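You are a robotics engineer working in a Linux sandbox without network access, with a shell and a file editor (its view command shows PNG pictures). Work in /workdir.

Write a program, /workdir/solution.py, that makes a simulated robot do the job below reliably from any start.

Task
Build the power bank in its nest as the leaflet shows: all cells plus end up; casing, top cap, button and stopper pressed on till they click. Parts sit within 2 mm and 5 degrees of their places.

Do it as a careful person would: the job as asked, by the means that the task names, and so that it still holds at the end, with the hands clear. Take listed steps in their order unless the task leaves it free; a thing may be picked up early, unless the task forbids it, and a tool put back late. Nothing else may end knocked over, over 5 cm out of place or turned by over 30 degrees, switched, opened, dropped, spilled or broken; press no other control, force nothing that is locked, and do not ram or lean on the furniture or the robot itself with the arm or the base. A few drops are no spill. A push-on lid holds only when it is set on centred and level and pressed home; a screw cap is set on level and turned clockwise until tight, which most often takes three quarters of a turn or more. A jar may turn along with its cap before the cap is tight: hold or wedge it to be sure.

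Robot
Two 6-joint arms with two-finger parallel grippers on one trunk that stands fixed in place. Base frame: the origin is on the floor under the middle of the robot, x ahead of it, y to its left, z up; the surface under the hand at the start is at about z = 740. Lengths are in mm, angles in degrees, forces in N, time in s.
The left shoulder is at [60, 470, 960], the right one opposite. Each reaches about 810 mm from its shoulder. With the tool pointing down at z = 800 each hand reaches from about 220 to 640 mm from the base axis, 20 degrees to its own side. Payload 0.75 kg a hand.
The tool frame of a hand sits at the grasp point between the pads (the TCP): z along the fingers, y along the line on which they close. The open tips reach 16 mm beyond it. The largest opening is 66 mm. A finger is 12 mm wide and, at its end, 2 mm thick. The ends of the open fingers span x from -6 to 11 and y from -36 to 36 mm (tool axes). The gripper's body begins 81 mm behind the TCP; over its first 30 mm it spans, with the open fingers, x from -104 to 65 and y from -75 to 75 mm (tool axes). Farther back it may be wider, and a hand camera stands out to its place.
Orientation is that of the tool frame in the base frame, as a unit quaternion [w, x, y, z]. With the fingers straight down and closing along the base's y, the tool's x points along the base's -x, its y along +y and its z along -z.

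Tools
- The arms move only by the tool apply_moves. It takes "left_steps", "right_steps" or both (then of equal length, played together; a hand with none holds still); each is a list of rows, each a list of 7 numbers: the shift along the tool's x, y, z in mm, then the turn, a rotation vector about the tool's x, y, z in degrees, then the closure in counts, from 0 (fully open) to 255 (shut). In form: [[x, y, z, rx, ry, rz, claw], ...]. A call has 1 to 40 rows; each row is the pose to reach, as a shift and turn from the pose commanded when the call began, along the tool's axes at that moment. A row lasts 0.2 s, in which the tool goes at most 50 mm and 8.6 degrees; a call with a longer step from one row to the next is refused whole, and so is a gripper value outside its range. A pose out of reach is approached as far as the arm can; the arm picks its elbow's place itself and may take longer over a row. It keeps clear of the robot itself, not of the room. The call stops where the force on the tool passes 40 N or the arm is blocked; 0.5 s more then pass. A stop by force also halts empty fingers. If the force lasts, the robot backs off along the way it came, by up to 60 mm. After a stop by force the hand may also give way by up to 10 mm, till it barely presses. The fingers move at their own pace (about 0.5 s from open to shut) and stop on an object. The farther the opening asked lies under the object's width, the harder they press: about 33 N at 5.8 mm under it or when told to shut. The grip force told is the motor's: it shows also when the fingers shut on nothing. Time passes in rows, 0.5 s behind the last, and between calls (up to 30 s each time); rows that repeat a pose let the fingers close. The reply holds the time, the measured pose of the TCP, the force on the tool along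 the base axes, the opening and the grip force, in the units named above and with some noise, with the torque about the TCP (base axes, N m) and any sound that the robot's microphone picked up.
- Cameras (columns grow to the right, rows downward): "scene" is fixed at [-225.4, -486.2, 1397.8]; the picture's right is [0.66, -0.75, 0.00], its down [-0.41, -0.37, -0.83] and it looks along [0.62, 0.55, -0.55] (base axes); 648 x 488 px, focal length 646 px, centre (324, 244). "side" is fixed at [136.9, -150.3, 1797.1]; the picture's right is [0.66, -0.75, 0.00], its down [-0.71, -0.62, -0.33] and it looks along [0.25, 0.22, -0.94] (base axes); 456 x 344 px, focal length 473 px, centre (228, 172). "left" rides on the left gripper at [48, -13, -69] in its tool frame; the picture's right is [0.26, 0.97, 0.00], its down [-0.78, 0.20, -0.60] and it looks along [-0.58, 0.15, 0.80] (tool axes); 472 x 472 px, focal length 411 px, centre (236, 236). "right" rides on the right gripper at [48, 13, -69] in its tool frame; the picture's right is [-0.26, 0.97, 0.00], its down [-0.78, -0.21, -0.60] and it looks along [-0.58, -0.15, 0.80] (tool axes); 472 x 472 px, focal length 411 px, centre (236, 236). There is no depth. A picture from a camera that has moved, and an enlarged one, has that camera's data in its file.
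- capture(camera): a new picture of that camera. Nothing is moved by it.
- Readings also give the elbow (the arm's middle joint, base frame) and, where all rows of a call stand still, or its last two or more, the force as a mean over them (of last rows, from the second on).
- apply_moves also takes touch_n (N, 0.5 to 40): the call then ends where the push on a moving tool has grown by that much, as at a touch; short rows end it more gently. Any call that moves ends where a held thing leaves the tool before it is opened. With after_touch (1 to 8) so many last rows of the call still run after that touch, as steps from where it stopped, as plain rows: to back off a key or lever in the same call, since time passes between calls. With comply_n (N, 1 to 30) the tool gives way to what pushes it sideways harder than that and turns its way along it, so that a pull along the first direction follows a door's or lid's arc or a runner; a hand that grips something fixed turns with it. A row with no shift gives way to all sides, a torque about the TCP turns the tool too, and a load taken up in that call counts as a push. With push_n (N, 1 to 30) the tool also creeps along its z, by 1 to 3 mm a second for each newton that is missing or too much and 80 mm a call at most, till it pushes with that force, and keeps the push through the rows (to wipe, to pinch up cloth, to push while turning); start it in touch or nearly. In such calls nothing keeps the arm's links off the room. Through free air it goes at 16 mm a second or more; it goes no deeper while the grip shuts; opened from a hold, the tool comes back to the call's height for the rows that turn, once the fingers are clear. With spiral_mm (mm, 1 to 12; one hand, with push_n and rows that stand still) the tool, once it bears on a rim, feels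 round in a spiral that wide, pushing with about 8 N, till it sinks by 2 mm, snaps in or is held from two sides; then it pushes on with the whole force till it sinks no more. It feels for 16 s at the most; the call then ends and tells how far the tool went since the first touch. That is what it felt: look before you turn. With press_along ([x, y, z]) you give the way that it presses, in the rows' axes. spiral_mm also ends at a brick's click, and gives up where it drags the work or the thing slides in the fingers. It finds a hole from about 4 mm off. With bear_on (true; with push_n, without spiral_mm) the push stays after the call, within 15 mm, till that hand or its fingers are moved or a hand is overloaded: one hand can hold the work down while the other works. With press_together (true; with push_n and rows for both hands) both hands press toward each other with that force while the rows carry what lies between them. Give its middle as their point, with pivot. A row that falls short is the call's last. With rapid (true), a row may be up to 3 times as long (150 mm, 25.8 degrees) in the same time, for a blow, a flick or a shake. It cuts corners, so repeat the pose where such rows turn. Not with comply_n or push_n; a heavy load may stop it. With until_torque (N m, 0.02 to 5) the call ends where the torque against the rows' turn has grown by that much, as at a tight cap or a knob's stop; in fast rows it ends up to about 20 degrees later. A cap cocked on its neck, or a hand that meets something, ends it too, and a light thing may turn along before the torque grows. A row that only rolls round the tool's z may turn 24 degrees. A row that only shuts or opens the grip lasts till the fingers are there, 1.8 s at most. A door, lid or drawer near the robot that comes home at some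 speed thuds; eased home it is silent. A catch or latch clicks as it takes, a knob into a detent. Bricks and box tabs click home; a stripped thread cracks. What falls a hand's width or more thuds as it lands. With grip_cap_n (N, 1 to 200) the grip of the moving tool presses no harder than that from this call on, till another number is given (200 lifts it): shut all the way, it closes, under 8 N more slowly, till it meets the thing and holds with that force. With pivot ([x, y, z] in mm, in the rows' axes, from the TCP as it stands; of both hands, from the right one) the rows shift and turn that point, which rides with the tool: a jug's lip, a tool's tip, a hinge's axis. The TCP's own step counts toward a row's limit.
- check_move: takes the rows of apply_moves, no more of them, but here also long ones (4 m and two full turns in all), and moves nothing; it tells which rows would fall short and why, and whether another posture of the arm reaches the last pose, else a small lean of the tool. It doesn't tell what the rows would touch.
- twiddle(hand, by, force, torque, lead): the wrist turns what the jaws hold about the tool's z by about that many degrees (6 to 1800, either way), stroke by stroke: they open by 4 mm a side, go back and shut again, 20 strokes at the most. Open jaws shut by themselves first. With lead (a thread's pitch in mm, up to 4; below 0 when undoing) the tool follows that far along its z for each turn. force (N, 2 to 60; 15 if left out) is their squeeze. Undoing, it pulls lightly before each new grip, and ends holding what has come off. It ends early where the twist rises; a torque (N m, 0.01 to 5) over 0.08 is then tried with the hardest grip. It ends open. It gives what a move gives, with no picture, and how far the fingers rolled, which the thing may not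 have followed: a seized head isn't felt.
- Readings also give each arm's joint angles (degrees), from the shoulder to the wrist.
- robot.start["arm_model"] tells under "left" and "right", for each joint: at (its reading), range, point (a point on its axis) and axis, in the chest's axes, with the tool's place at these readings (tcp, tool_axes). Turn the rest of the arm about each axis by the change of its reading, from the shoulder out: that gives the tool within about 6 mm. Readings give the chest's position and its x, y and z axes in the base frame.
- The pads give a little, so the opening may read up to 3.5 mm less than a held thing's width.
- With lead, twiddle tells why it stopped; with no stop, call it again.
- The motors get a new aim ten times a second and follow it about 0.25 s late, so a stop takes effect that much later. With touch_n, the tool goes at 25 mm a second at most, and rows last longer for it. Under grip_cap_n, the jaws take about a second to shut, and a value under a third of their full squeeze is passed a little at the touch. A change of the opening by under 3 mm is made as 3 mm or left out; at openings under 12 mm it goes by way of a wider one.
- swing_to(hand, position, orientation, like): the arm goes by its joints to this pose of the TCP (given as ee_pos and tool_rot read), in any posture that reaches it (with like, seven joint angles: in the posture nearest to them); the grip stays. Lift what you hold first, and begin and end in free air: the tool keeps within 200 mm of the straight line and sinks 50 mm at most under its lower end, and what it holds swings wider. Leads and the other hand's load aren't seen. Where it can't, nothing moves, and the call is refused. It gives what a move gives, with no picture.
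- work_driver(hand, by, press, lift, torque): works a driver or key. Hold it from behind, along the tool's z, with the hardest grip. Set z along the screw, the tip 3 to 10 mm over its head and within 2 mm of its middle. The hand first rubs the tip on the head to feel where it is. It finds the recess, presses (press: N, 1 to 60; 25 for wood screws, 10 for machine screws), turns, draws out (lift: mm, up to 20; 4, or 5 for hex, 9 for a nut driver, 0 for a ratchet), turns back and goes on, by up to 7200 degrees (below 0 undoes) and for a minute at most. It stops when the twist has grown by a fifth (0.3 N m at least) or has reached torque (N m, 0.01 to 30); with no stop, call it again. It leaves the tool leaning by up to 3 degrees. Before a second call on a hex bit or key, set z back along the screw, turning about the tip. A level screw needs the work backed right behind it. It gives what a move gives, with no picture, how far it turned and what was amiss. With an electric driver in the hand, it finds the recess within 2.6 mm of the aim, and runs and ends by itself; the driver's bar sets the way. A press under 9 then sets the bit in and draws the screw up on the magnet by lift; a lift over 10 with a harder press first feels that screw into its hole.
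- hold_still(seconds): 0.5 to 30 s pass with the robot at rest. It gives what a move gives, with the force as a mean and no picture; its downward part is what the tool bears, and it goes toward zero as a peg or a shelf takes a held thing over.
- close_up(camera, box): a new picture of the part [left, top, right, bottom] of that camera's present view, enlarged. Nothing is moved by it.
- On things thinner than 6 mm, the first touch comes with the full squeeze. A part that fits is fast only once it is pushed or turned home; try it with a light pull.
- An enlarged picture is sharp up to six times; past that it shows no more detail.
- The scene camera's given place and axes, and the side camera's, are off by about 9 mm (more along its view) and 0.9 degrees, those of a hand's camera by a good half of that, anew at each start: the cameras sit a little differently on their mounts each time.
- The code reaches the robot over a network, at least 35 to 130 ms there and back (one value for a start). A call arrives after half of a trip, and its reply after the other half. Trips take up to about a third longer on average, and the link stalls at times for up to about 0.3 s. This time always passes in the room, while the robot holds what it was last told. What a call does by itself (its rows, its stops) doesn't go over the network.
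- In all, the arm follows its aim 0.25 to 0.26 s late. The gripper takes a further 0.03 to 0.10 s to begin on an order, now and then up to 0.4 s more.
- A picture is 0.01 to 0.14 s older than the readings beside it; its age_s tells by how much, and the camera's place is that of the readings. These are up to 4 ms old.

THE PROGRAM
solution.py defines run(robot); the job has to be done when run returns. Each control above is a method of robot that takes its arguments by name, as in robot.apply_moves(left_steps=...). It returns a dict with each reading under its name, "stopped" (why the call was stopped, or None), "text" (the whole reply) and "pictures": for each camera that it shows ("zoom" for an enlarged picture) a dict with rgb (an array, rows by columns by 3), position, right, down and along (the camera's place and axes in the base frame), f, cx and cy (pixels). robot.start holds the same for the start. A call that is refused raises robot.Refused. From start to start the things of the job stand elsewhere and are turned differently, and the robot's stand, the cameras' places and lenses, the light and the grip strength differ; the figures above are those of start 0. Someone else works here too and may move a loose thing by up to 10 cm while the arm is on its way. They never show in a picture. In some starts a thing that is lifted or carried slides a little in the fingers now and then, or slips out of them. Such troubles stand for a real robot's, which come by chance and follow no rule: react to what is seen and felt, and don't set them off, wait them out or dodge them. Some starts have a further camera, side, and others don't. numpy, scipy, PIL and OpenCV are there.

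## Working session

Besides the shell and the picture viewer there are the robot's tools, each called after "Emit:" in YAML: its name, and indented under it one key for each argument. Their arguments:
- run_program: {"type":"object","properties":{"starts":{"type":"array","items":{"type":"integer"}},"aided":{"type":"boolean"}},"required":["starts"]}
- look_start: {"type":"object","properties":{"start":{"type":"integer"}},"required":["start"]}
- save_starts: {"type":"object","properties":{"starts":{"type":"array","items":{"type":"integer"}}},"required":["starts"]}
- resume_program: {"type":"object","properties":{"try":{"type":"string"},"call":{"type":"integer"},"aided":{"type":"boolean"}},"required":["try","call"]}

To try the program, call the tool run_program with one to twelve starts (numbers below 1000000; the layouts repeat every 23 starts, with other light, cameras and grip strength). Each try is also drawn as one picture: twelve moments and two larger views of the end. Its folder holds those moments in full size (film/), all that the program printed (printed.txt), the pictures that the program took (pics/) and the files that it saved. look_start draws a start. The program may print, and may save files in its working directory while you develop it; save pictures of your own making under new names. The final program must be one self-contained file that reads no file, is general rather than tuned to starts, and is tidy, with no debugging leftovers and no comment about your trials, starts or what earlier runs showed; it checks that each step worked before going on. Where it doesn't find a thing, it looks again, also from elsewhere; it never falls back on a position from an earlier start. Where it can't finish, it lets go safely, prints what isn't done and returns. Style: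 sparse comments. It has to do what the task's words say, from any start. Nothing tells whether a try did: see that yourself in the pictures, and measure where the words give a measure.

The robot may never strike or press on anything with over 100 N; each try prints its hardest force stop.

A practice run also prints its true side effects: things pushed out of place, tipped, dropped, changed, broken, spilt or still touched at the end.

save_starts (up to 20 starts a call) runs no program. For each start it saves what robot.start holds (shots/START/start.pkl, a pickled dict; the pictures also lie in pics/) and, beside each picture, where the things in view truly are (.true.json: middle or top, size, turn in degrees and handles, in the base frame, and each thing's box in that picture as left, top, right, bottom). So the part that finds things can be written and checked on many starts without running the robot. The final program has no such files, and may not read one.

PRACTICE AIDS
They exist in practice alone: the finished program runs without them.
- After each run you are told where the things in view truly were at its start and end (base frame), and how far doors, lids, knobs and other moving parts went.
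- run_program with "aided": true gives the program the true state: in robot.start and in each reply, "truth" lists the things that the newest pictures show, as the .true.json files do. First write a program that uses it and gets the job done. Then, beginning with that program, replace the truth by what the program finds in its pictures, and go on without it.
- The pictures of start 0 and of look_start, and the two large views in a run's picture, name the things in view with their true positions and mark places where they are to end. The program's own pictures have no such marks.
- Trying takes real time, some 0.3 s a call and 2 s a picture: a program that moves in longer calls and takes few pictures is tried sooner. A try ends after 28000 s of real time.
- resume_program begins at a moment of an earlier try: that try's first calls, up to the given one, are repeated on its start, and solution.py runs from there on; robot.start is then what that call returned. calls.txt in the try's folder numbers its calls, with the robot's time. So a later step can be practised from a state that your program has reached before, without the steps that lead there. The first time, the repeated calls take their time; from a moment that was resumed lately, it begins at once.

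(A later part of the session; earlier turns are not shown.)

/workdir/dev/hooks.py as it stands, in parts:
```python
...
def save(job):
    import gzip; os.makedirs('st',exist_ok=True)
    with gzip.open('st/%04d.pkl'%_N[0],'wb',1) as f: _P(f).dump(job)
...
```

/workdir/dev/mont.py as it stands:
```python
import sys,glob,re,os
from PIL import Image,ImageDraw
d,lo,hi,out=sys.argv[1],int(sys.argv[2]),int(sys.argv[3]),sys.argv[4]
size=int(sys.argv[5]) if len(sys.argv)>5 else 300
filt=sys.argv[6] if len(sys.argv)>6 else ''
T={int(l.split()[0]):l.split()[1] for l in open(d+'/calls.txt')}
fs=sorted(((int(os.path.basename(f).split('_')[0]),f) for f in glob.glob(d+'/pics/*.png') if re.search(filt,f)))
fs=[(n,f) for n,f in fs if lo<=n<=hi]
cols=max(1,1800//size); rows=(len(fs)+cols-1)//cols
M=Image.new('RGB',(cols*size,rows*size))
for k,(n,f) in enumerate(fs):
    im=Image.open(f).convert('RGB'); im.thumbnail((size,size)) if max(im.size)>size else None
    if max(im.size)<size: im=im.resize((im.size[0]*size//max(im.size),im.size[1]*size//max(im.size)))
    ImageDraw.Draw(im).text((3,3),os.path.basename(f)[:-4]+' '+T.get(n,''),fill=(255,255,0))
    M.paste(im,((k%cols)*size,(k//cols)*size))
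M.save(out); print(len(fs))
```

View /workdir/tmp/m223b.png

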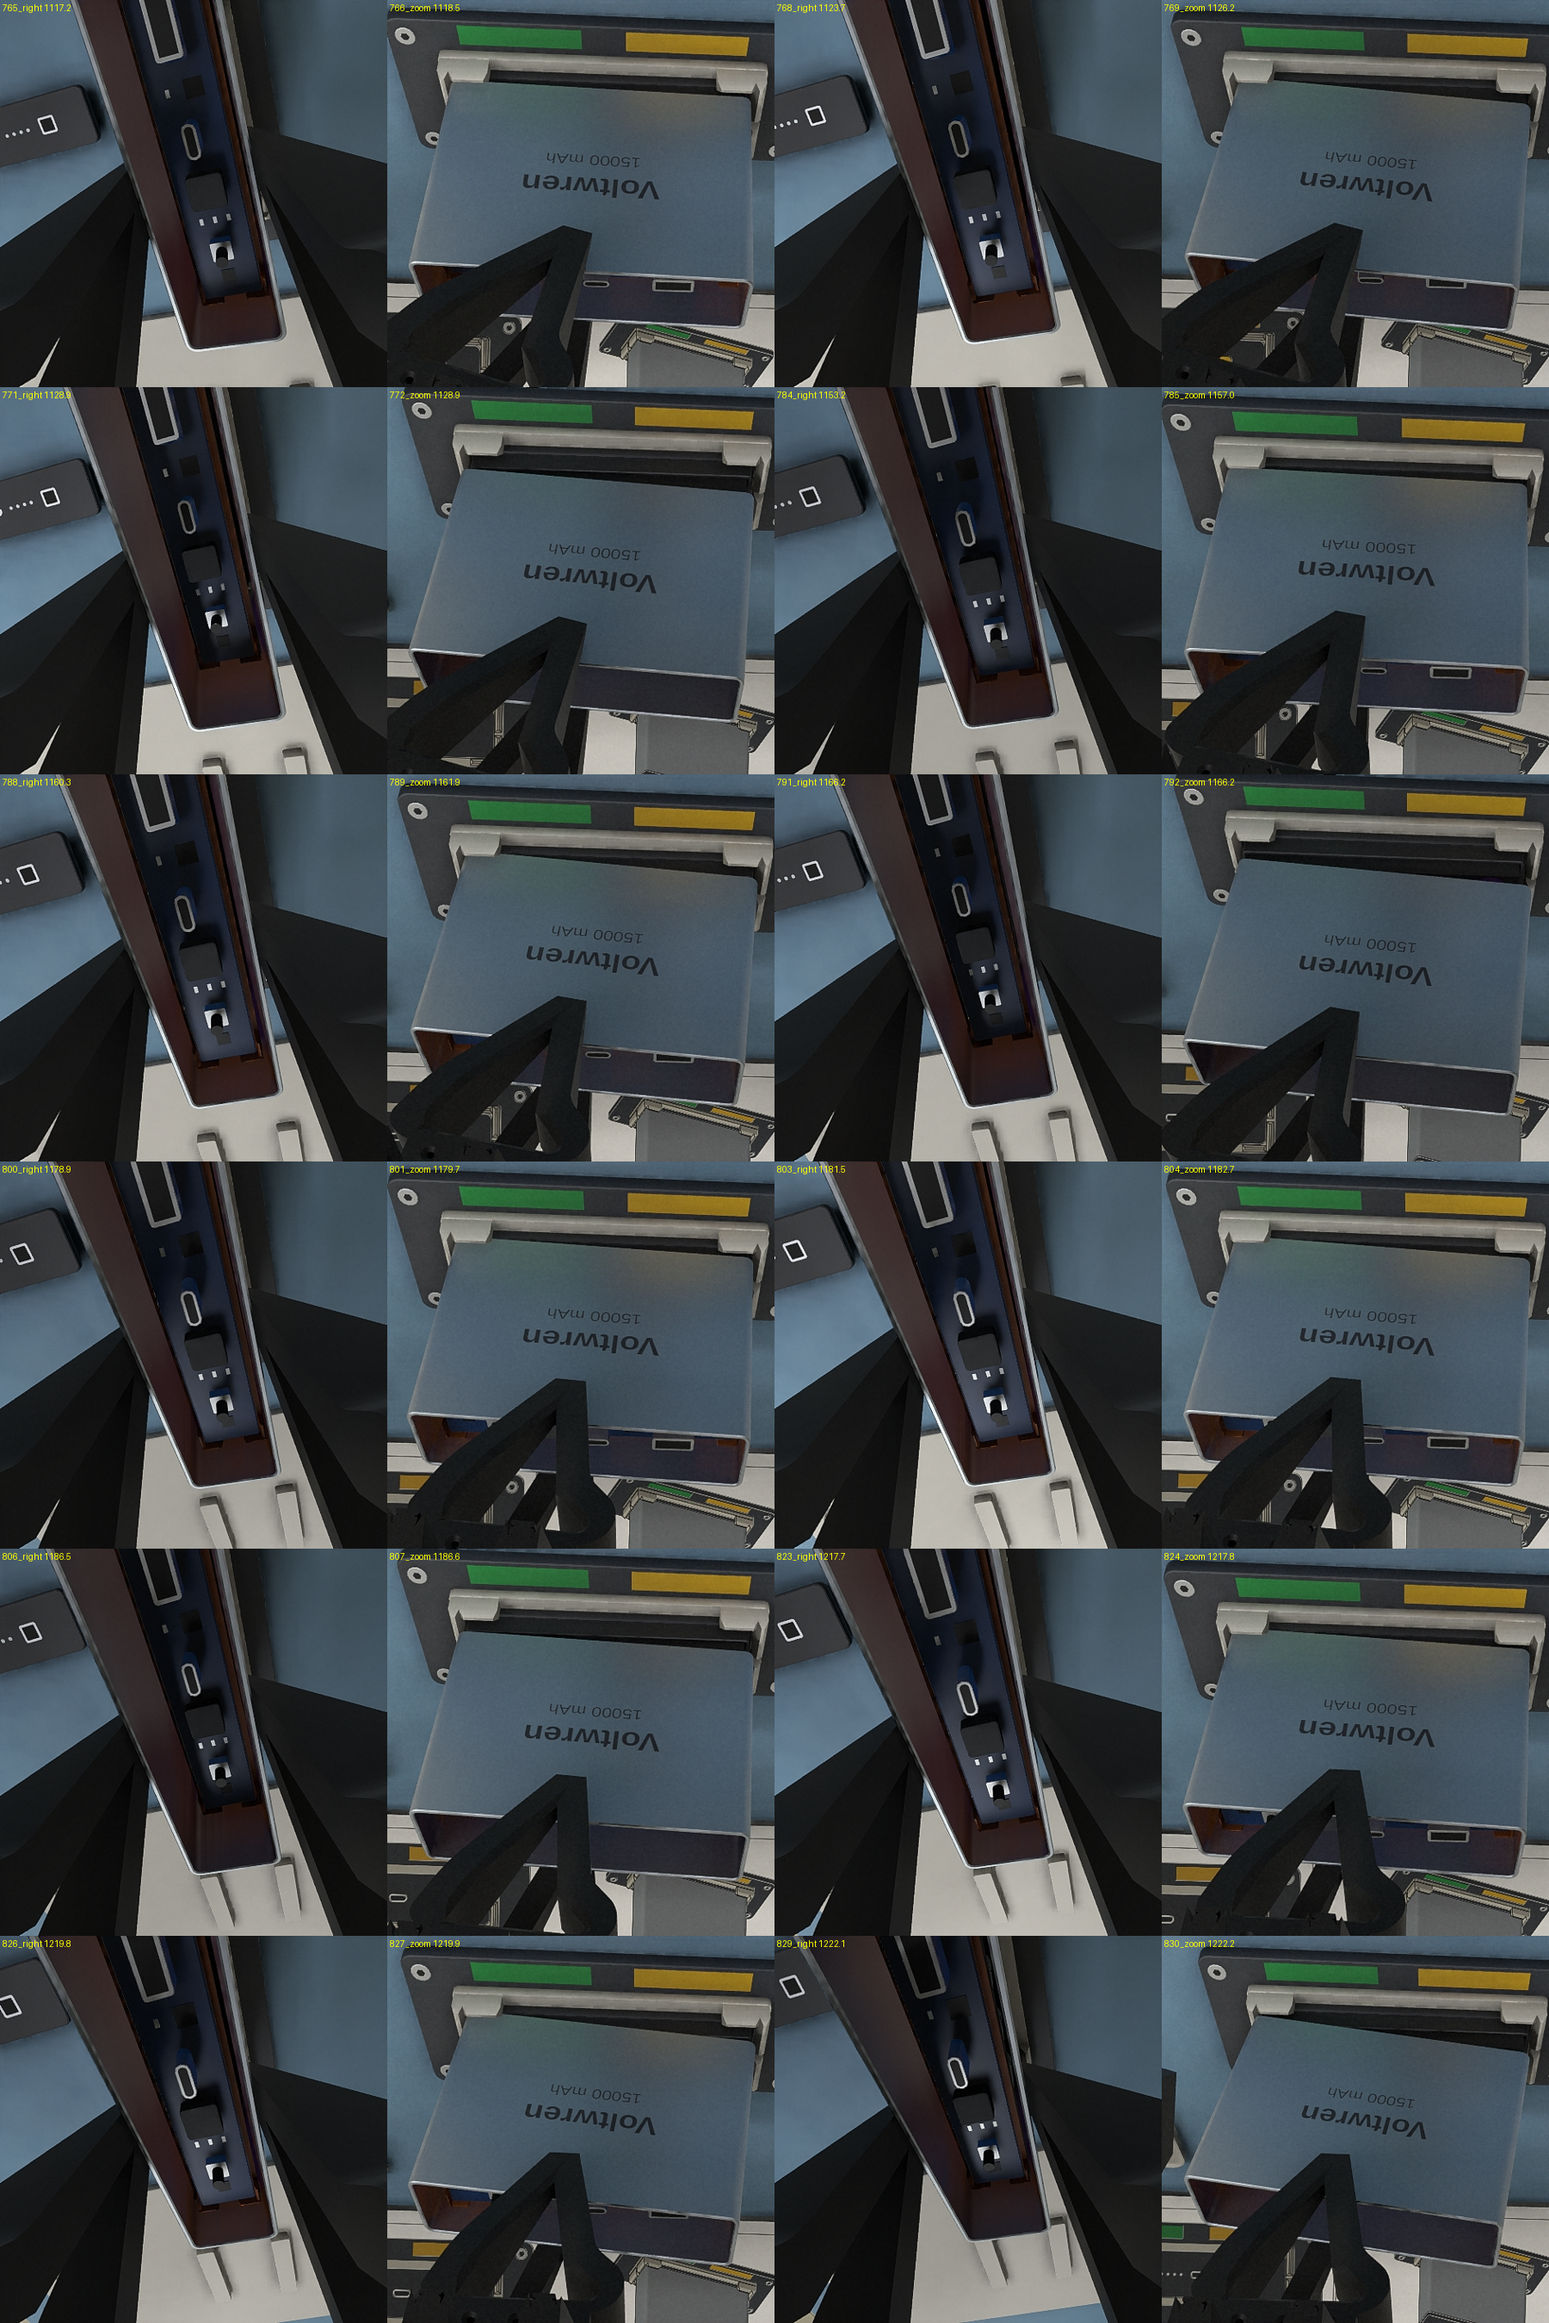

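```bash
cd /workdir; for s in 200 202 203 204 205 207 208 209 211; do echo "== $s"; awk '/Fitting.*casing|fit.*casing/{f=1} f' runs/039_start$s/log.txt | grep -v "^ *$" | grep -i -n "gate\|press\|shove\|lower" | head -9 | cut -c1-220; done; grep -n "casing\|bottom cap\|nest" src/c_parts.py | head -20
```

```text
== 200
== 202
== 203
== 204
== 205
== 207
== 208
== 209
== 211
9:def nest_shape():
65:def casing_shape():
114:    'nest': nest_shape(), 'bottom cap': bottom_shape(), 'green plate': green_shape(),
117:    'casing': casing_shape(), 'top cap': top_shape(), 'stopper': stopper_shape(), 'button': button_shape(),
136:    'bottom cap': Kind('black'), 'green plate': Kind('green'), 'black holder': Kind('black'),
139:    'casing': Kind('grey', [(ON_SIDE, 1.0)], (HALF_TURN, OVER, OVER @ HALF_TURN)), 'top cap': Kind('black', twins=()),
145:FLAT = (*PLATES, *HOLDERS, 'bottom cap', 'top cap')
```

```bash
cd /workdir; awk '$2>700 && $2<770' runs/040_start215/calls.txt | sed -n '1p;$p'; ls runs/040_start215/pics/*.png | sed 's/.*\///' | sort -n | awk -F_ '$1>480' | tr '\n' ' ' | cut -c1-2500; sed -n 1,145p src/c_parts.py
```

```text
438 700.7 s apply_moves
486 767.2 s apply_moves
483_right.png 487_zoom.png 489_zoom.png 492_left.png 493_right.png 495_left.png 496_right.png 498_left.png 499_right.png 501_left.png 502_right.png 504_left.png 505_right.png 507_left.png 508_right.png 511_zoom.png 513_zoom.png 516_right.png 518_right.png 532_zoom.png 534_zoom.png 538_left.png 539_right.png 541_left.png 542_right.png 544_left.png 545_right.png 547_left.png 548_right.png 550_left.png 551_right.png 553_left.png 554_right.png 556_zoom.png 558_zoom.png 572_zoom.png 574_zoom.png 577_left.png 578_right.png 580_left.png 581_right.png 583_left.png 584_right.png 586_left.png 587_right.png 589_left.png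 590_right.png 592_left.png 593_right.png 596_zoom.png 598_zoom.png 611_zoom.png 613_zoom.png 616_left.png 617_right.png 619_left.png 620_right.png 622_left.png 623_right.png 626_left.png 627_right.png 629_left.png 630_right.png 632_left.png 633_right.png 635_zoom.png 637_zoom.png 650_zoom.png 653_zoom.png 656_left.png 657_right.png 659_left.png 660_right.png 662_left.png 663_right.png 665_left.png 666_right.png 668_left.png 669_right.png 671_left.png 672_right.png 674_zoom.png 676_zoom.png 678_zoom.png 680_zoom.png 683_left.png 684_right.png 686_left.png 687_right.png 689_left.png 690_right.png 693_left.png 694_right.png 696_left.png 697_right.png 699_left.png 700_right.png 702_zoom.png 704_zoom.png 706_zoom.png 708_zoom.png 711_left.png 712_right.png 714_left.png 715_right.png 717_left.png 718_right.png 720_left.png 721_right.png 723_left.png 724_right.png 726_left.png 727_right.png 730_zoom.png 732_zoom.png 734_zoom.png 736_zoom.png 739_left.png 740_right.png 742_left.png 743_right.png 745_left.png 746_right.png 748_left.png 749_right.png 751_left.png 752_right.png 754_left.png 755_right.png 757_zoom.png 759_zoom.png 761_zoom.png 763_zoom.png 767_left.png 768_right.png 770_left.png 771_right.png 773_left.png 774_right.png 776_left.png 777_right.png 779_left.png 780_right.png 782_left.png 783_right.png 785_zoom.png 787_zoom.png 790_right.png 793_right.png 795_right.png 805_zoom.png 807_zoom.png 811_left.png 812_right.png 814_left.png 815_right.png 817_left.png 818_right.png 820_left.png 821_right.png 823_left.png 824_right.png 826_left.png 827_right.png 829_zoom.png 832_zoom.png 835_left.png 837_left.png 851_zoom.png 853_zoom.png 857_left.png 858_right.png 860_left.png 861_right.png 863_left.png 864_right.png 866_left.png 867_right.png 869_left.png 870_right.png 872_left.png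 873_right.png 875_left.png 877_left.png 880_right.png 882_right.png 884_zoom

# ---------------------------------------------------------------- the parts
# Each part's origin is the middle of its underside, with x along its length.

CORNERS = list(itertools.product((-1, 1), repeat=2))
PITCH = 20.45


def nest_shape():
    faces = block(155.5, 63.5, -10, -4, 'base', radius=5) + block(117.4, 38.8, -4, 0, 'white')
    for sx, sy in CORNERS:
        faces += loft([circle(7.1, z, sx * 71, sy * 25, 16) for z in (-4, -3.3)], 'silver')
        faces += block(17.1, 3, 0, 8.7, 'white', sx * 50.15, sy * 17.9) + block(3, 15.4, 0, 8.7, 'white', sx * 57.2, sy * 8.7)
    for sx, paint in ((1, 'green'), (-1, 'yellow')):
        faces += patch(outline(44.3, 8.3, -3.9, 0, sx * 30, -25.9), paint)
    return faces


def bottom_shape():
    return loft([outline(*loop) for loop in (
        (109, 27.6, 0, 3), (110, 28.6, 0.5, 3.5), (110, 28.6, 4, 3.5), (106.8, 25, 4, 1.5), (106.8, 25, 11, 1.5),
        (104.4, 22.6, 11, 0.1), (104.4, 22.6, 4, 0.1))], 'black')


def green_shape():
    faces = block(103.45, 21.66, 0, 1.6, 'pcb')
    for k in range(-2, 3):
        faces += loft([circle(12.9, z, k * PITCH) for z in (1.6, 2.4)], 'silver')
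    return faces


def bored(length, width, height, bore, paint):
    faces = loft([outline(length, width, z) for z in (0, height)], paint, ends=False)
    for k in range(-2, 3):
        x = k * PITCH
        x0, x1 = -length / 2 if k == -2 else x - PITCH / 2, length / 2 if k == 2 else x + PITCH / 2
        faces += loft([square_round(x0, x1, width, height, x), circle(bore, height, x), circle(bore, 0, x),
                       square_round(x0, x1, width, 0, x)], paint, ends=False)
    return faces


def cell_shape():
    body = loft([circle(d, z, n=32) for d, z in ((15, 0), (18, 1.5), (18, 62.9), (15, 64.4))], 'purple')
    return (body + patch(circle(14, -0.05)[::-1], 'silver') + patch(circle(14.95, 64.45), 'white')
            + loft([circle(7.9, z) for z in (64.4, 65)], 'silver'))


def orange_shape():
    faces = bored(103.2, 21.7, 8.85, 19.6, 'orange')
    faces += loft([outline(*loop) for loop in ((103.2, 21.7, 8.85), (103.2, 21.7, 10.25), (96.9, 11.6, 10.25),
                                               (96.9, 11.6, 8.85), (103.2, 21.7, 8.85))], 'orange', ends=False)
    for sx, sy in CORNERS:
        faces += block(7.5, 1.1, 10.25, 15, 'orange', sx * 47.85, sy * 10.3)
        faces += block(1.1, 7.2, 10.25, 15, 'orange', sx * 51.05, sy * 7.25)
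    return faces


def board_shape():
    return (block(99.6, 18.3, 0, 1.3, 'blue') + block(13.8, 6.35, 1.3, 10.7, 'silver', -28)
            + patch(outline(12, 4.55, 10.75, 0, -28), 'hole') + block(9, 3.8, 1.3, 10.6, 'silver', -2, radius=1.85)
            + block(10, 10, 1.3, 6.2, 'ink', 13, radius=2) + block(6, 6, 1.3, 5, 'silver', 32)
            + loft([circle(3.5, z, 32, n=12) for z in (5, 11)], 'hole'))


def casing_shape():
    loops = [outline(110, 28.4, z, 2, steps=2) for z in (0, 82)] + [outline(107.85, 26.25, z, 0.9, steps=2) for z in (82, 0)]
    return loft(loops + loops[:1], 'grey', ends=False)


def top_shape():
    faces = loft([outline(*loop) for loop in ((106.9, 24.9, 0, 1.5), (106.9, 24.9, 5.2, 1.5), (110.5, 29, 5.2, 3.5),
                                              (110.5, 29, 9.5, 3.5), (109.5, 28, 10, 3))], 'black')
    for x, length, width, radius in ((-28, 14.7, 7.4, 1), (32, 8.75, 8.75, 1), (-2, 10.8, 5.1, 2.5)):
        faces += loft([outline(length, width, 10.05, radius, x),
                       outline(length - 2.8, width - 2.8, 10.05, max(radius - 1.4, 0.05), x)], 'silver', ends=False)
    for x in (9, 13, 17, 21):
        faces += patch(circle(2, 10.05, x, n=8), 'silver')
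    return faces


def button_shape():
    return loft([circle(d, z) for d, z in ((3.2, 0), (5.75, 1.3), (5.75, 4.85), (11.8, 4.85), (12.8, 5.35), (12.8, 11.5),
                                           (11.8, 12))], 'green')


def stopper_shape():
    return (loft([outline(9.2, 1.7, 0), outline(11.8, 4.3, 1.3), outline(11.8, 4.3, 5.2)], 'yellow')
            + loft([outline(*loop) for loop in ((16.1, 9.1, 5.2, 2.5), (17.1, 10.1, 5.7, 3), (17.1, 10.1, 11.5, 3),
                                                (16.1, 9.1, 12, 2.5))], 'yellow'))


def cell_mat_shape():
    faces = block(205, 290, 0, 6, 'white', radius=6)
    for k in range(-2, 3):
        faces += loft([outline(size, size, z, 0, 40 * k, 122) for size, z in ((26, 6), (26, 20), (21, 20), (21, 6))], 'white')
    return faces + block(20, 13, 6, 11, 'white', -35, -114) + block(13, 13, 6, 11, 'white', 35, -114)


def leaflet_shape():
    return loft([outline(440, 193, 0, 0, 0, 86.5), outline(440, 10, 265, 0, 0, 130)], 'white')


# Cuts through a finger in the tool frame: z, the span in x, and its inner and outer face from the pad.
FINGER_SECTIONS = np.array([(-57, -17, 24, 6, 25), (-50, -25, 32, 5.6, 25), (-40, -24, 32, 4.8, 24.5),
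                            (-33, -19.5, 24, 4.2, 23), (-27, -16.4, 18, 3.7, 21), (16, -1.5, 8.6, 0, 1.2)])


def finger_shape(side):
    return loft([outline(x1 - x0, outer - inner, z, 0, (x0 + x1) / 2, side * (outer + inner) / 2)
                 for z, x0, x1, inner, outer in FINGER_SECTIONS], 'finger')


SHAPES = {name: Mesh(faces) for name, faces in {
    'nest': nest_shape(), 'bottom cap': bottom_shape(), 'green plate': green_shape(),
    'black holder': bored(103.4, 21.7, 12, 20, 'black'), 'cell': cell_shape(), 'orange holder': orange_shape(),
    'red plate': block(99.6, 18.3, 0, 1.6, 'red') + patch(outline(90, 5.3, 1.7), 'silver'), 'board': board_shape(),
    'casing': casing_shape(), 'top cap': top_shape(), 'stopper': stopper_shape(), 'button': button_shape(),
    'cell mat': cell_mat_shape(), 'narrow mat': block(150, 290, 0, 6, 'white', radius=6), 'leaflet': leaflet_shape(),
    'box': block(154, 110, 0, 95, 'white', 0, 45), 'riser': block(84, 8, -7, -0.5, 'white'),
}.items()}
FINGERS = {side: Mesh(finger_shape(side)) for side in (-1, 1)}

UPRIGHT, OVER, ON_SIDE = np.eye(3), about(0, 180), about(0, 90)
HALF_TURN = about(2, 180)


class Kind:
    """A kind of part: its colour, the ways it can lie (with how likely each is), and what turns leave it the same."""

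    def __init__(self, colour, rests=(), twins=(HALF_TURN,), count=1, is_round=False):
        self.colour, self.rests, self.count, self.is_round = colour, [(UPRIGHT, 1.0), *rests], count, is_round
        self.twins = [UPRIGHT, *twins]


KINDS = {
    'bottom cap': Kind('black'), 'green plate': Kind('green'), 'black holder': Kind('black'),
    'cell': Kind('purple', [(ON_SIDE, 1.0), (about(0, 45), 0.9)], (), 5, True),
    'orange holder': Kind('orange'), 'red plate': Kind('red'), 'board': Kind('blue', twins=()),
    'casing': Kind('grey', [(ON_SIDE, 1.0)], (HALF_TURN, OVER, OVER @ HALF_TURN)), 'top cap': Kind('black', twins=()),
    'stopper': Kind('yellow', [(OVER, 1.0), (ON_SIDE, 0.95), (about(1, 59), 0.95)]),
    'button': Kind('green', [(OVER, 1.0), (ON_SIDE, 0.95), (about(0, 55), 0.95)], (), 1, True),
}
THIN, SMALL = ('green plate', 'red plate'), ('button', 'stopper')
PLATES, HOLDERS = (*THIN, 'board'), ('black holder', 'orange holder')
FLAT = (*PLATES, *HOLDERS, 'bottom cap', 'top cap')
```

```bash
cd /workdir; grep -n -i "casing" runs/039_start200/log.txt | tail -12 | cut -c1-200; echo; L=$(grep -n -i "casing" runs/039_start200/log.txt | tail -1 | cut -d: -f1); sed -n "$((L-30)),$((L+2))p" runs/039_start200/log.txt | cut -c1-230; cat dev/hooks.py 2>/dev/null | head -5; ls dev; python3 dev/mont.py runs/040_start215 508 660 tmp/m215.png 450 'zoom|51[68]_r'
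```

```text
666:[558] ENTERED casing 73 [67.9 67.7 69.3 69.1] low 0.0
671:[564] locate casing s0.54 n582 moved [-0.2  0.1  0.8  0.2  0.2 -0.1] [486.9 -24.3 810.5] yaw -89.7 tilt 0.7 
673:[564] LOOK casing h [15.6 15.2 15.8 15.4] off [[-0.2, -0.3], [-1.1, -0.7]]
679:[570] locate casing s0.53 n572 moved [ 0.3 -0.2  0.7  0.  -0.2 -0.1] [486.8 -25.6 805.8] yaw -89.7 tilt 1.2 
681:[570] LOOK casing h [11.1 10.4 11.1 10.3] off [[0.9, 0.8], [-1.7, -1.1]]
682:[570] ENTERED casing 13.6 [11.1 10.4 11.1 10.3] low 0.0
694:[582] locate casing s0.54 n560 moved [ 0.7  2.   0.4  1.1 -0.6  0.3] [486.8 -25.4 798.8] yaw -90.2 tilt 1.1 
696:[582] LOOK casing h [4.9 5.  2.9 3. ] off [[0.1, 0.2], [0.6, 0.2]]
700:[584] LOWERED casing True [1.2 1.1 1.1 1. ]
701:[584] ENTERED casing 7 [1.2 1.1 1.1 1. ] low 0.0
706:[588] PRESSED casing True
709:[590] BUILT casing 12 sim 824 real 1369 cpu 77 mem 257

[570] locate casing s0.53 n572 moved [ 0.3 -0.2  0.7  0.  -0.2 -0.1] [486.8 -25.6 805.8] yaw -89.7 tilt 1.2 
[570] stack 2 s0.47 n189 guide [ 0.2 -0.6  0.1] [ 0.1 -0.2  0.1] r [ 0.2 -0.3 -0.5 -0.2 -0.  -0. ] l [ 0.1 -0.2 -0.1  0.1  0.  -0. ]
[570] LOOK casing h [11.1 10.4 11.1 10.3] off [[0.9, 0.8], [-1.7, -1.1]]
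[570] ENTERED casing 13.6 [11.1 10.4 11.1 10.3] low 0.0
   571 t802 r n3 [486.9, -35.6, 841.0] F [8.0, 6.8, -2.0] w 28.1 32.5 
   572 t803 r n1 [487.8, -34.5, 840.8] F [-8.1, -6.5, -0.6] w 28.1 33.6 
   573 t804 r n1 [488.4, -33.6, 841.0] F [3.6, 3.4, 0.6] w 28.1 33.4 
   574 t805 r n1 [488.6, -33.5, 841.1] F [5.2, 3.3, -0.7] w 28.1 33.5 
   575 t805 r n1 [487.9, -34.7, 839.6] F [9.5, 7.4, -2.6] w 28.1 32.9 
   576 t806 r n1 [488.5, -33.7, 844.8] F [-1.0, -0.8, -3.6] w 28.1 32.8 
   577 t807 r n1 [488.0, -34.2, 841.9] F [1.5, 1.3, 1.4] w 28.1 32.8 
[577] DIP
   578 t808 r n4 [487.8, -34.5, 839.3] F [-6.8, -6.7, 3.1] w 28.1 33.1 
   579 t810 r n4 [487.7, -34.3, 838.9] F [6.5, 4.8, 9.7] w 28.1 33.1 
   580 t812 r n10 [487.1, -35.8, 836.4] F [1.5, 0.9, 1.3] w 28.1 32.9 
[582] locate casing s0.54 n560 moved [ 0.7  2.   0.4  1.1 -0.6  0.3] [486.8 -25.4 798.8] yaw -90.2 tilt 1.1 
[582] stack 2 s0.45 n286 guide [-0.  -1.2  0. ] [ 0.  -0.2  0.4] r [ 0.3 -0.7 -0.7 -0.2 -0.  -0. ] l [ 0.1 -0.2 -0.1  0.1  0.  -0. ]
[582] LOOK casing h [4.9 5.  2.9 3. ] off [[0.1, 0.2], [0.6, 0.2]]
   583 t814 r n4 [487.7, -34.7, 833.9] F [-7.6, -7.8, 2.1] w 28.1 33.0 
[583] DIP
   584 t815 r n2 [487.7, -34.7, 833.8] F [-0.1, -0.3, 3.8] w 28.1 32.8 
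[584] LOWERED casing True [1.2 1.1 1.1 1. ]
[584] ENTERED casing 7 [1.2 1.1 1.1 1. ] low 0.0
   585 t817 r n4 [487.8, -34.7, 833.5] F [5.8, 3.7, 9.9] w 28.1 32.6 
   586 t818 r n4 [487.9, -34.6, 833.3] F [5.5, 3.9, 16.8] w 28.1 33.1 
   587 t820 r n4 [487.4, -34.9, 832.1] F [2.3, 5.4, 18.5] w 28.1 32.7  EXTRA heard: snap
   588 t821 r n4 [487.3, -34.8, 832.3] F [-0.7, 0.0, 3.5] w 28.1 32.7 
[588] PRESSED casing True
   589 t822 r n1 [487.4, -34.7, 832.3] F [3.9, 3.9, -0.1] w 43.2 0.1 
   590 t824 r n6 [488.0, -49.8, 869.2] F [7.7, 7.0, -1.8] w 43.2 0.0 
[590] BUILT casing 12 sim 824 real 1369 cpu 77 mem 257
[590] PICK top cap left cost 3.6 last at [-12.    0.    5.6] z [ 0.42 -0.   -0.91] 43.0 43.0
   591 t828 r n15 [254.6, -431.7, 991.6] F [4.3, 1.6, 0.8] w 66.0 0.0 


# ------------------------------------------------ dev hooks
import pickle,time,sys,traceback,os,re,resource
np.set_printoptions(precision=2,suppress=True,linewidth=200)
P.json
P2.json
RESUME
all.sh
b.sh
base0.py
build.sh
bundle.py
cas.py
crop.py
dry.py
ed.py
fing.py
fits.py
guard.py
hooks.py
lay.py
lay2.py
lib.py
mem.py
models.py
mon.sh
mont.py
p1.py
p2.py
p3.py
rect.py
replay.py
rstat.py
seg.sh
show.py
sim.py
sim2.py
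sim3.py
smallset.py
st.py
stock.py
sum.sh
sv.py
t1.py
t10.py
t11.py
t12.py
t13.py
t14.py
t15.py
t16.py
t17.py
t18.py
t19.py
t2.py
t20.py
t21.py
t22.py
t23.py
t24.py
t25.py
t26.py
t27.py
t28.py
t29.py
t3.py
t30.py
t31.py
t32.py
t33.py
t34.py
t35.py
t36.py
t37.py
t38.py
t39.py
t4.py
t40.py
t41.py
t42.py
t43.py
t44.py
t45.py
t5.py
t50.py
t51.py
t52.py
t53.py
t54.py
t55.py
t6.py
t60.py
t7.py
t77.py
t8.py
t8b.py
t8c.py
t9.py
t_fallen.py
t_glare.py
t_nest.py
t_seat.py
t_small.py
t_upset.py
tries.py
v.py
v2.py
why.py
why2.py
x10.py
x11.py
x12.py
x13.py
x14.py
x15.py
x20.py
x30.py
x40.py
x5.py
x6.py
x7.py
x8.py
x9.py
xlib.py
18
```

View /workdir/tmp/m215.png

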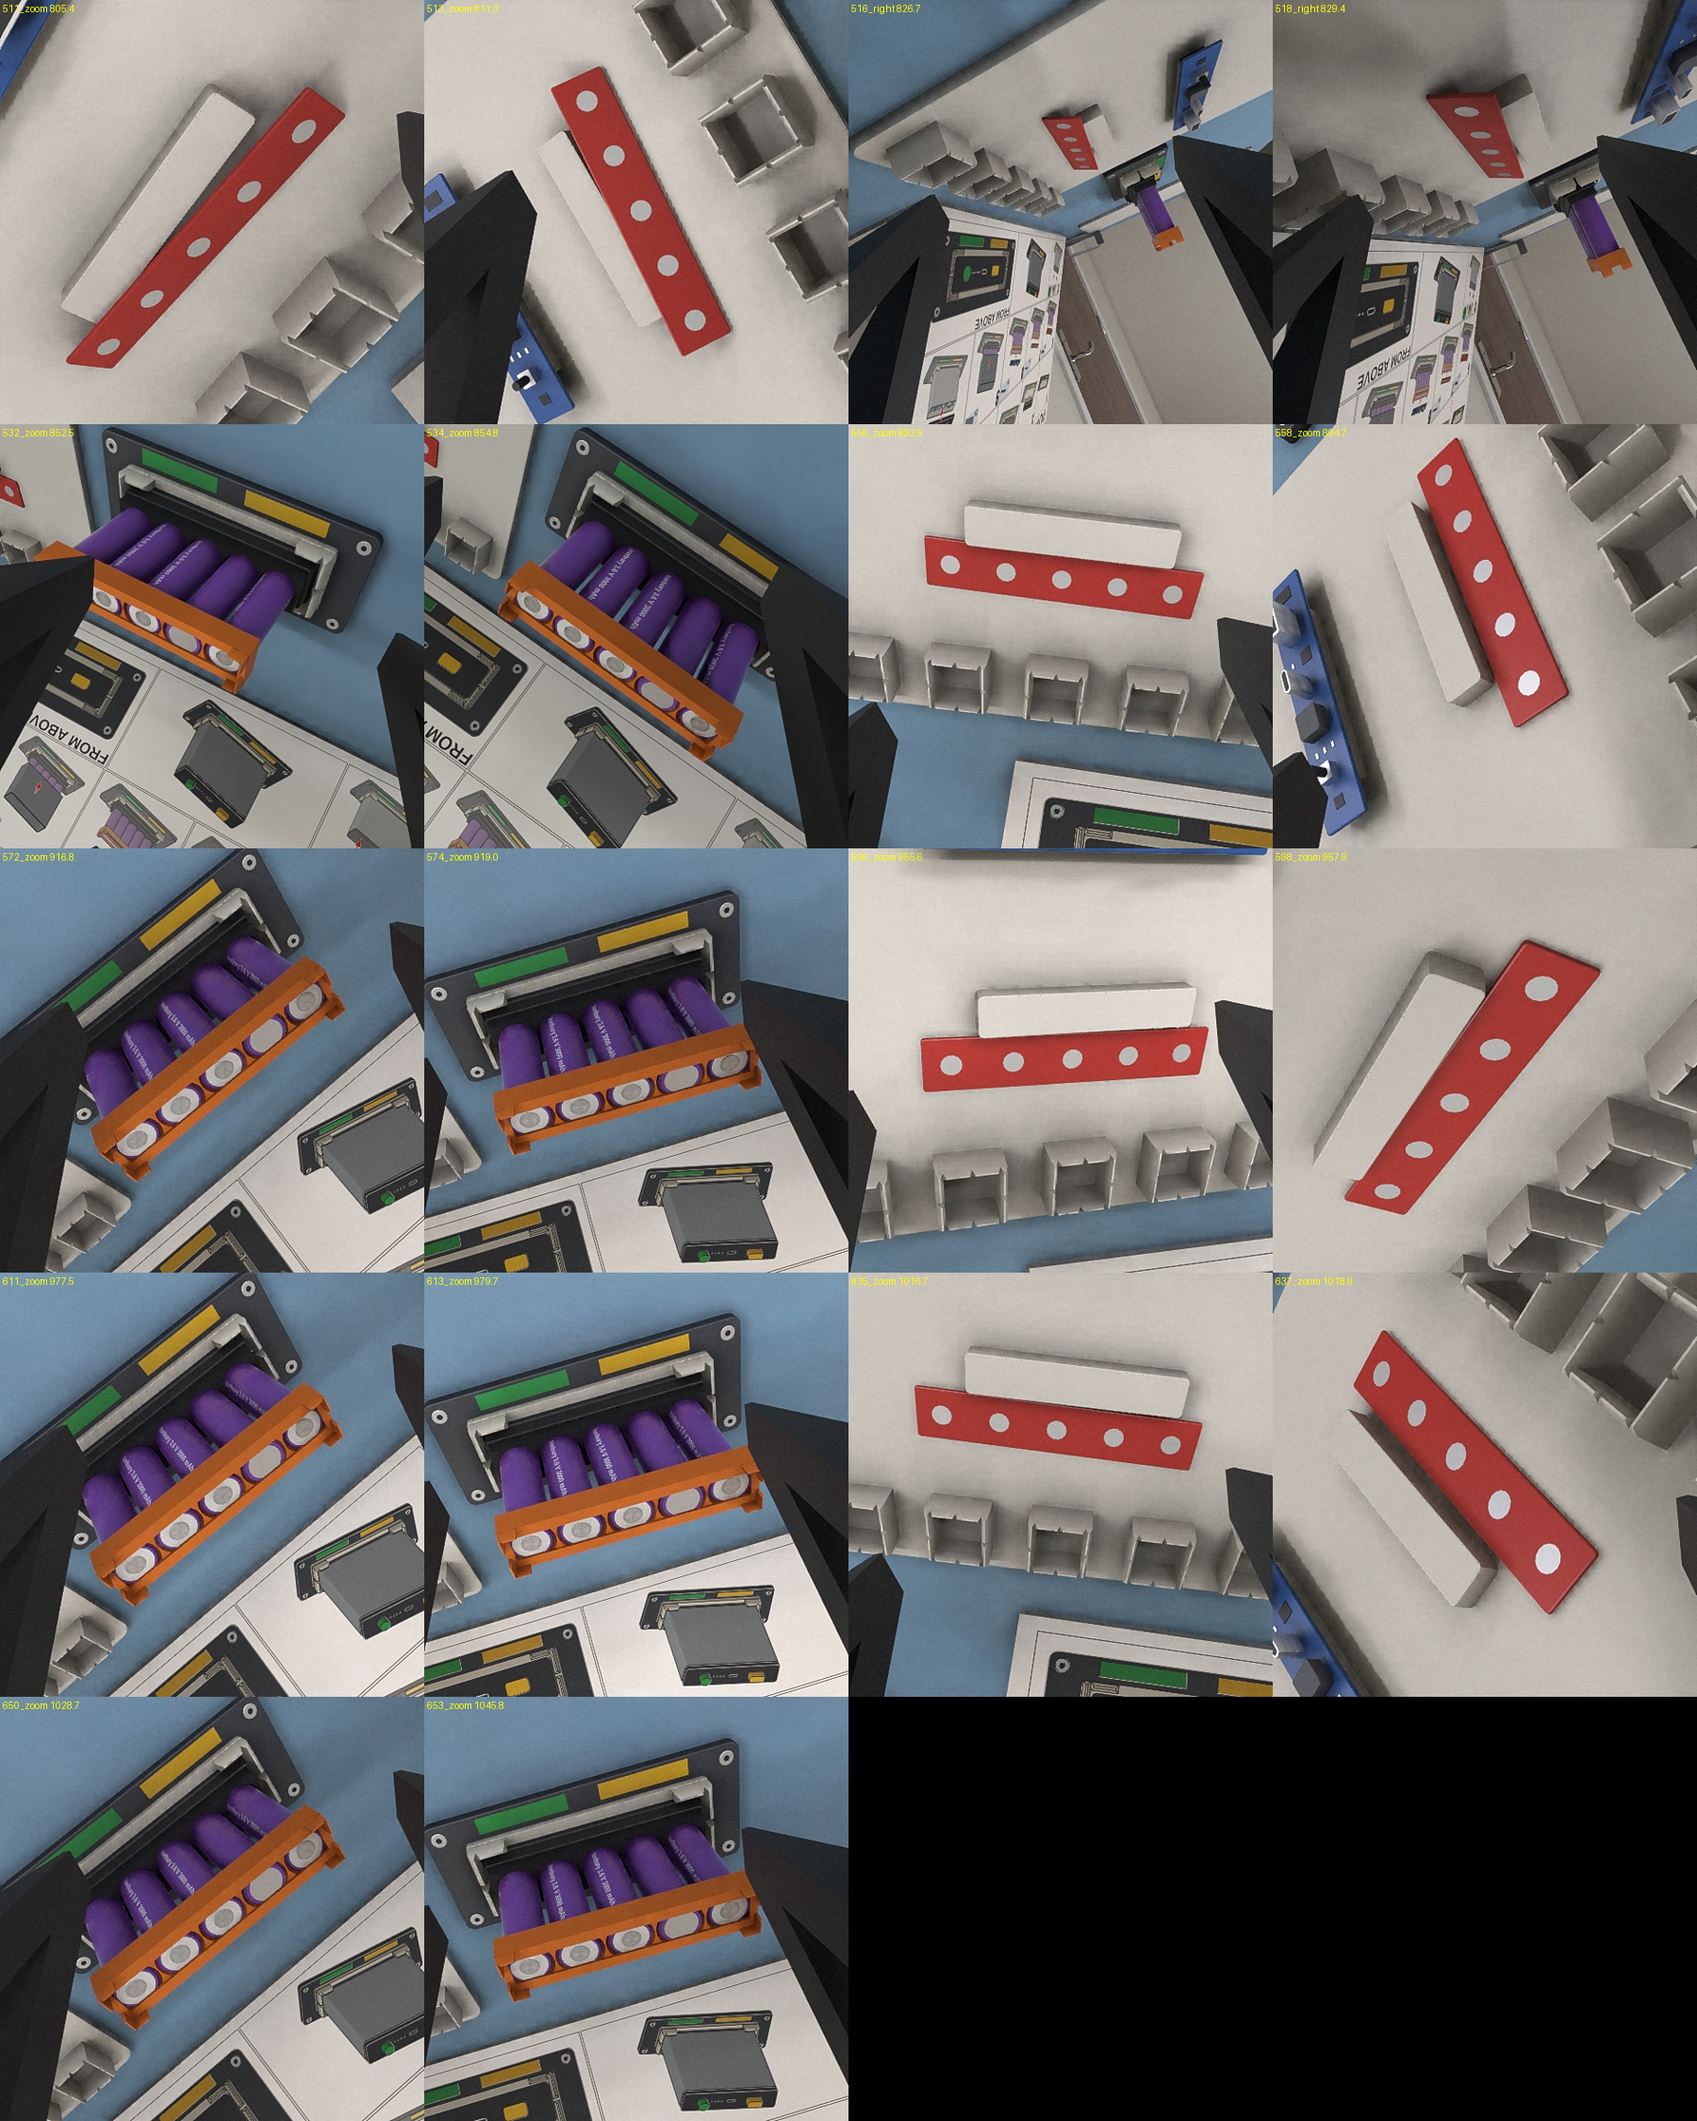

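```bash
cd /workdir; python3 -c "
from PIL import Image
a=Image.open('runs/040_start215/pics/574_zoom.png'); b=Image.open('runs/040_start215/pics/534_zoom.png'); print(a.size,b.size)
M=Image.new('RGB',(1800,900)); M.paste(a.resize((900,900)),(0,0)); M.paste(b.resize((900,900)),(900,0)); M.save('tmp/c215.png')"; grep -n "def check_poles" -A32 src/k_job.py; grep -n "check_poles\|def examine" src/*.py; ls runs/040_start215/ runs/ | tail -30 | tr '\n' ' '
```

```text
(472, 472) (472, 472)
305:    def check_poles(self, thing, shots):
306-        """Turns a cell's pose end for end if the shots, with all seen before, say so; tells whether it did."""
307-        if thing.kind == 'cell' and thing.polarity < 3:
308-            thing.polarity += plus_sign(shots, thing, self.hiding([thing], shots))
309-        swapped = thing.polarity < 0
310-        if swapped:
311-            thing.T, thing.polarity = thing.turned(about(1, 180)), -thing.polarity
312-        return swapped
313-
314-    def audit(self):
315-        """The parts last built in that are not to be seen in their places."""
316-        X, shots, missing = np.concatenate([box_of(*thing.body()) for thing in self.built]), [], []
317-        front = bearing(self.nest.T[:3, 1])
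318-        for heading in (front - 35, front + 35):
319-            shots += filter(None, [self.close_look(X, (25, 55), heading, distances=(220, 340))])
320-        for thing in self.built[::-1]:
321-            fit = self.refit(thing, shots, spread((2, 2, 1), (1, 1, 1.5)))
322-            if fit.points > 150 and fit.score < 0.2:
323-                missing.append(thing)
324-            elif thing.kind != 'cell':
325-                break
326-        return missing
src/k_job.py:246:    def examine(self, thing):
src/k_job.py:260:    def examine_small(self, thing):
src/k_job.py:274:    def examine_fallen(self, thing):
src/k_job.py:286:    def examine_casing(self, thing):
src/k_job.py:296:    def examine_cell(self, thing):
src/k_job.py:301:                self.check_poles(thing, [shot])
src/k_job.py:305:    def check_poles(self, thing, shots):
src/l_work.py:369:        if job.check_poles(self.thing, self.look(clear=True)):
src/l_work.py:725:        if self.check_poles(thing, shots) or norm(change[:3]) > 5 or norm(change[3:]) > 8:
039_start202 039_start203 039_start204 039_start205 039_start206 039_start207 039_start208 039_start209 039_start210 039_start211 040_start212 040_start213 040_start214 040_start215 040_start216 040_start217 040_start218 040_start219 040_start220 040_start221 040_start222 040_start223  runs/040_start215/: calls.txt film film.png pics printed.txt solution.py 
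```

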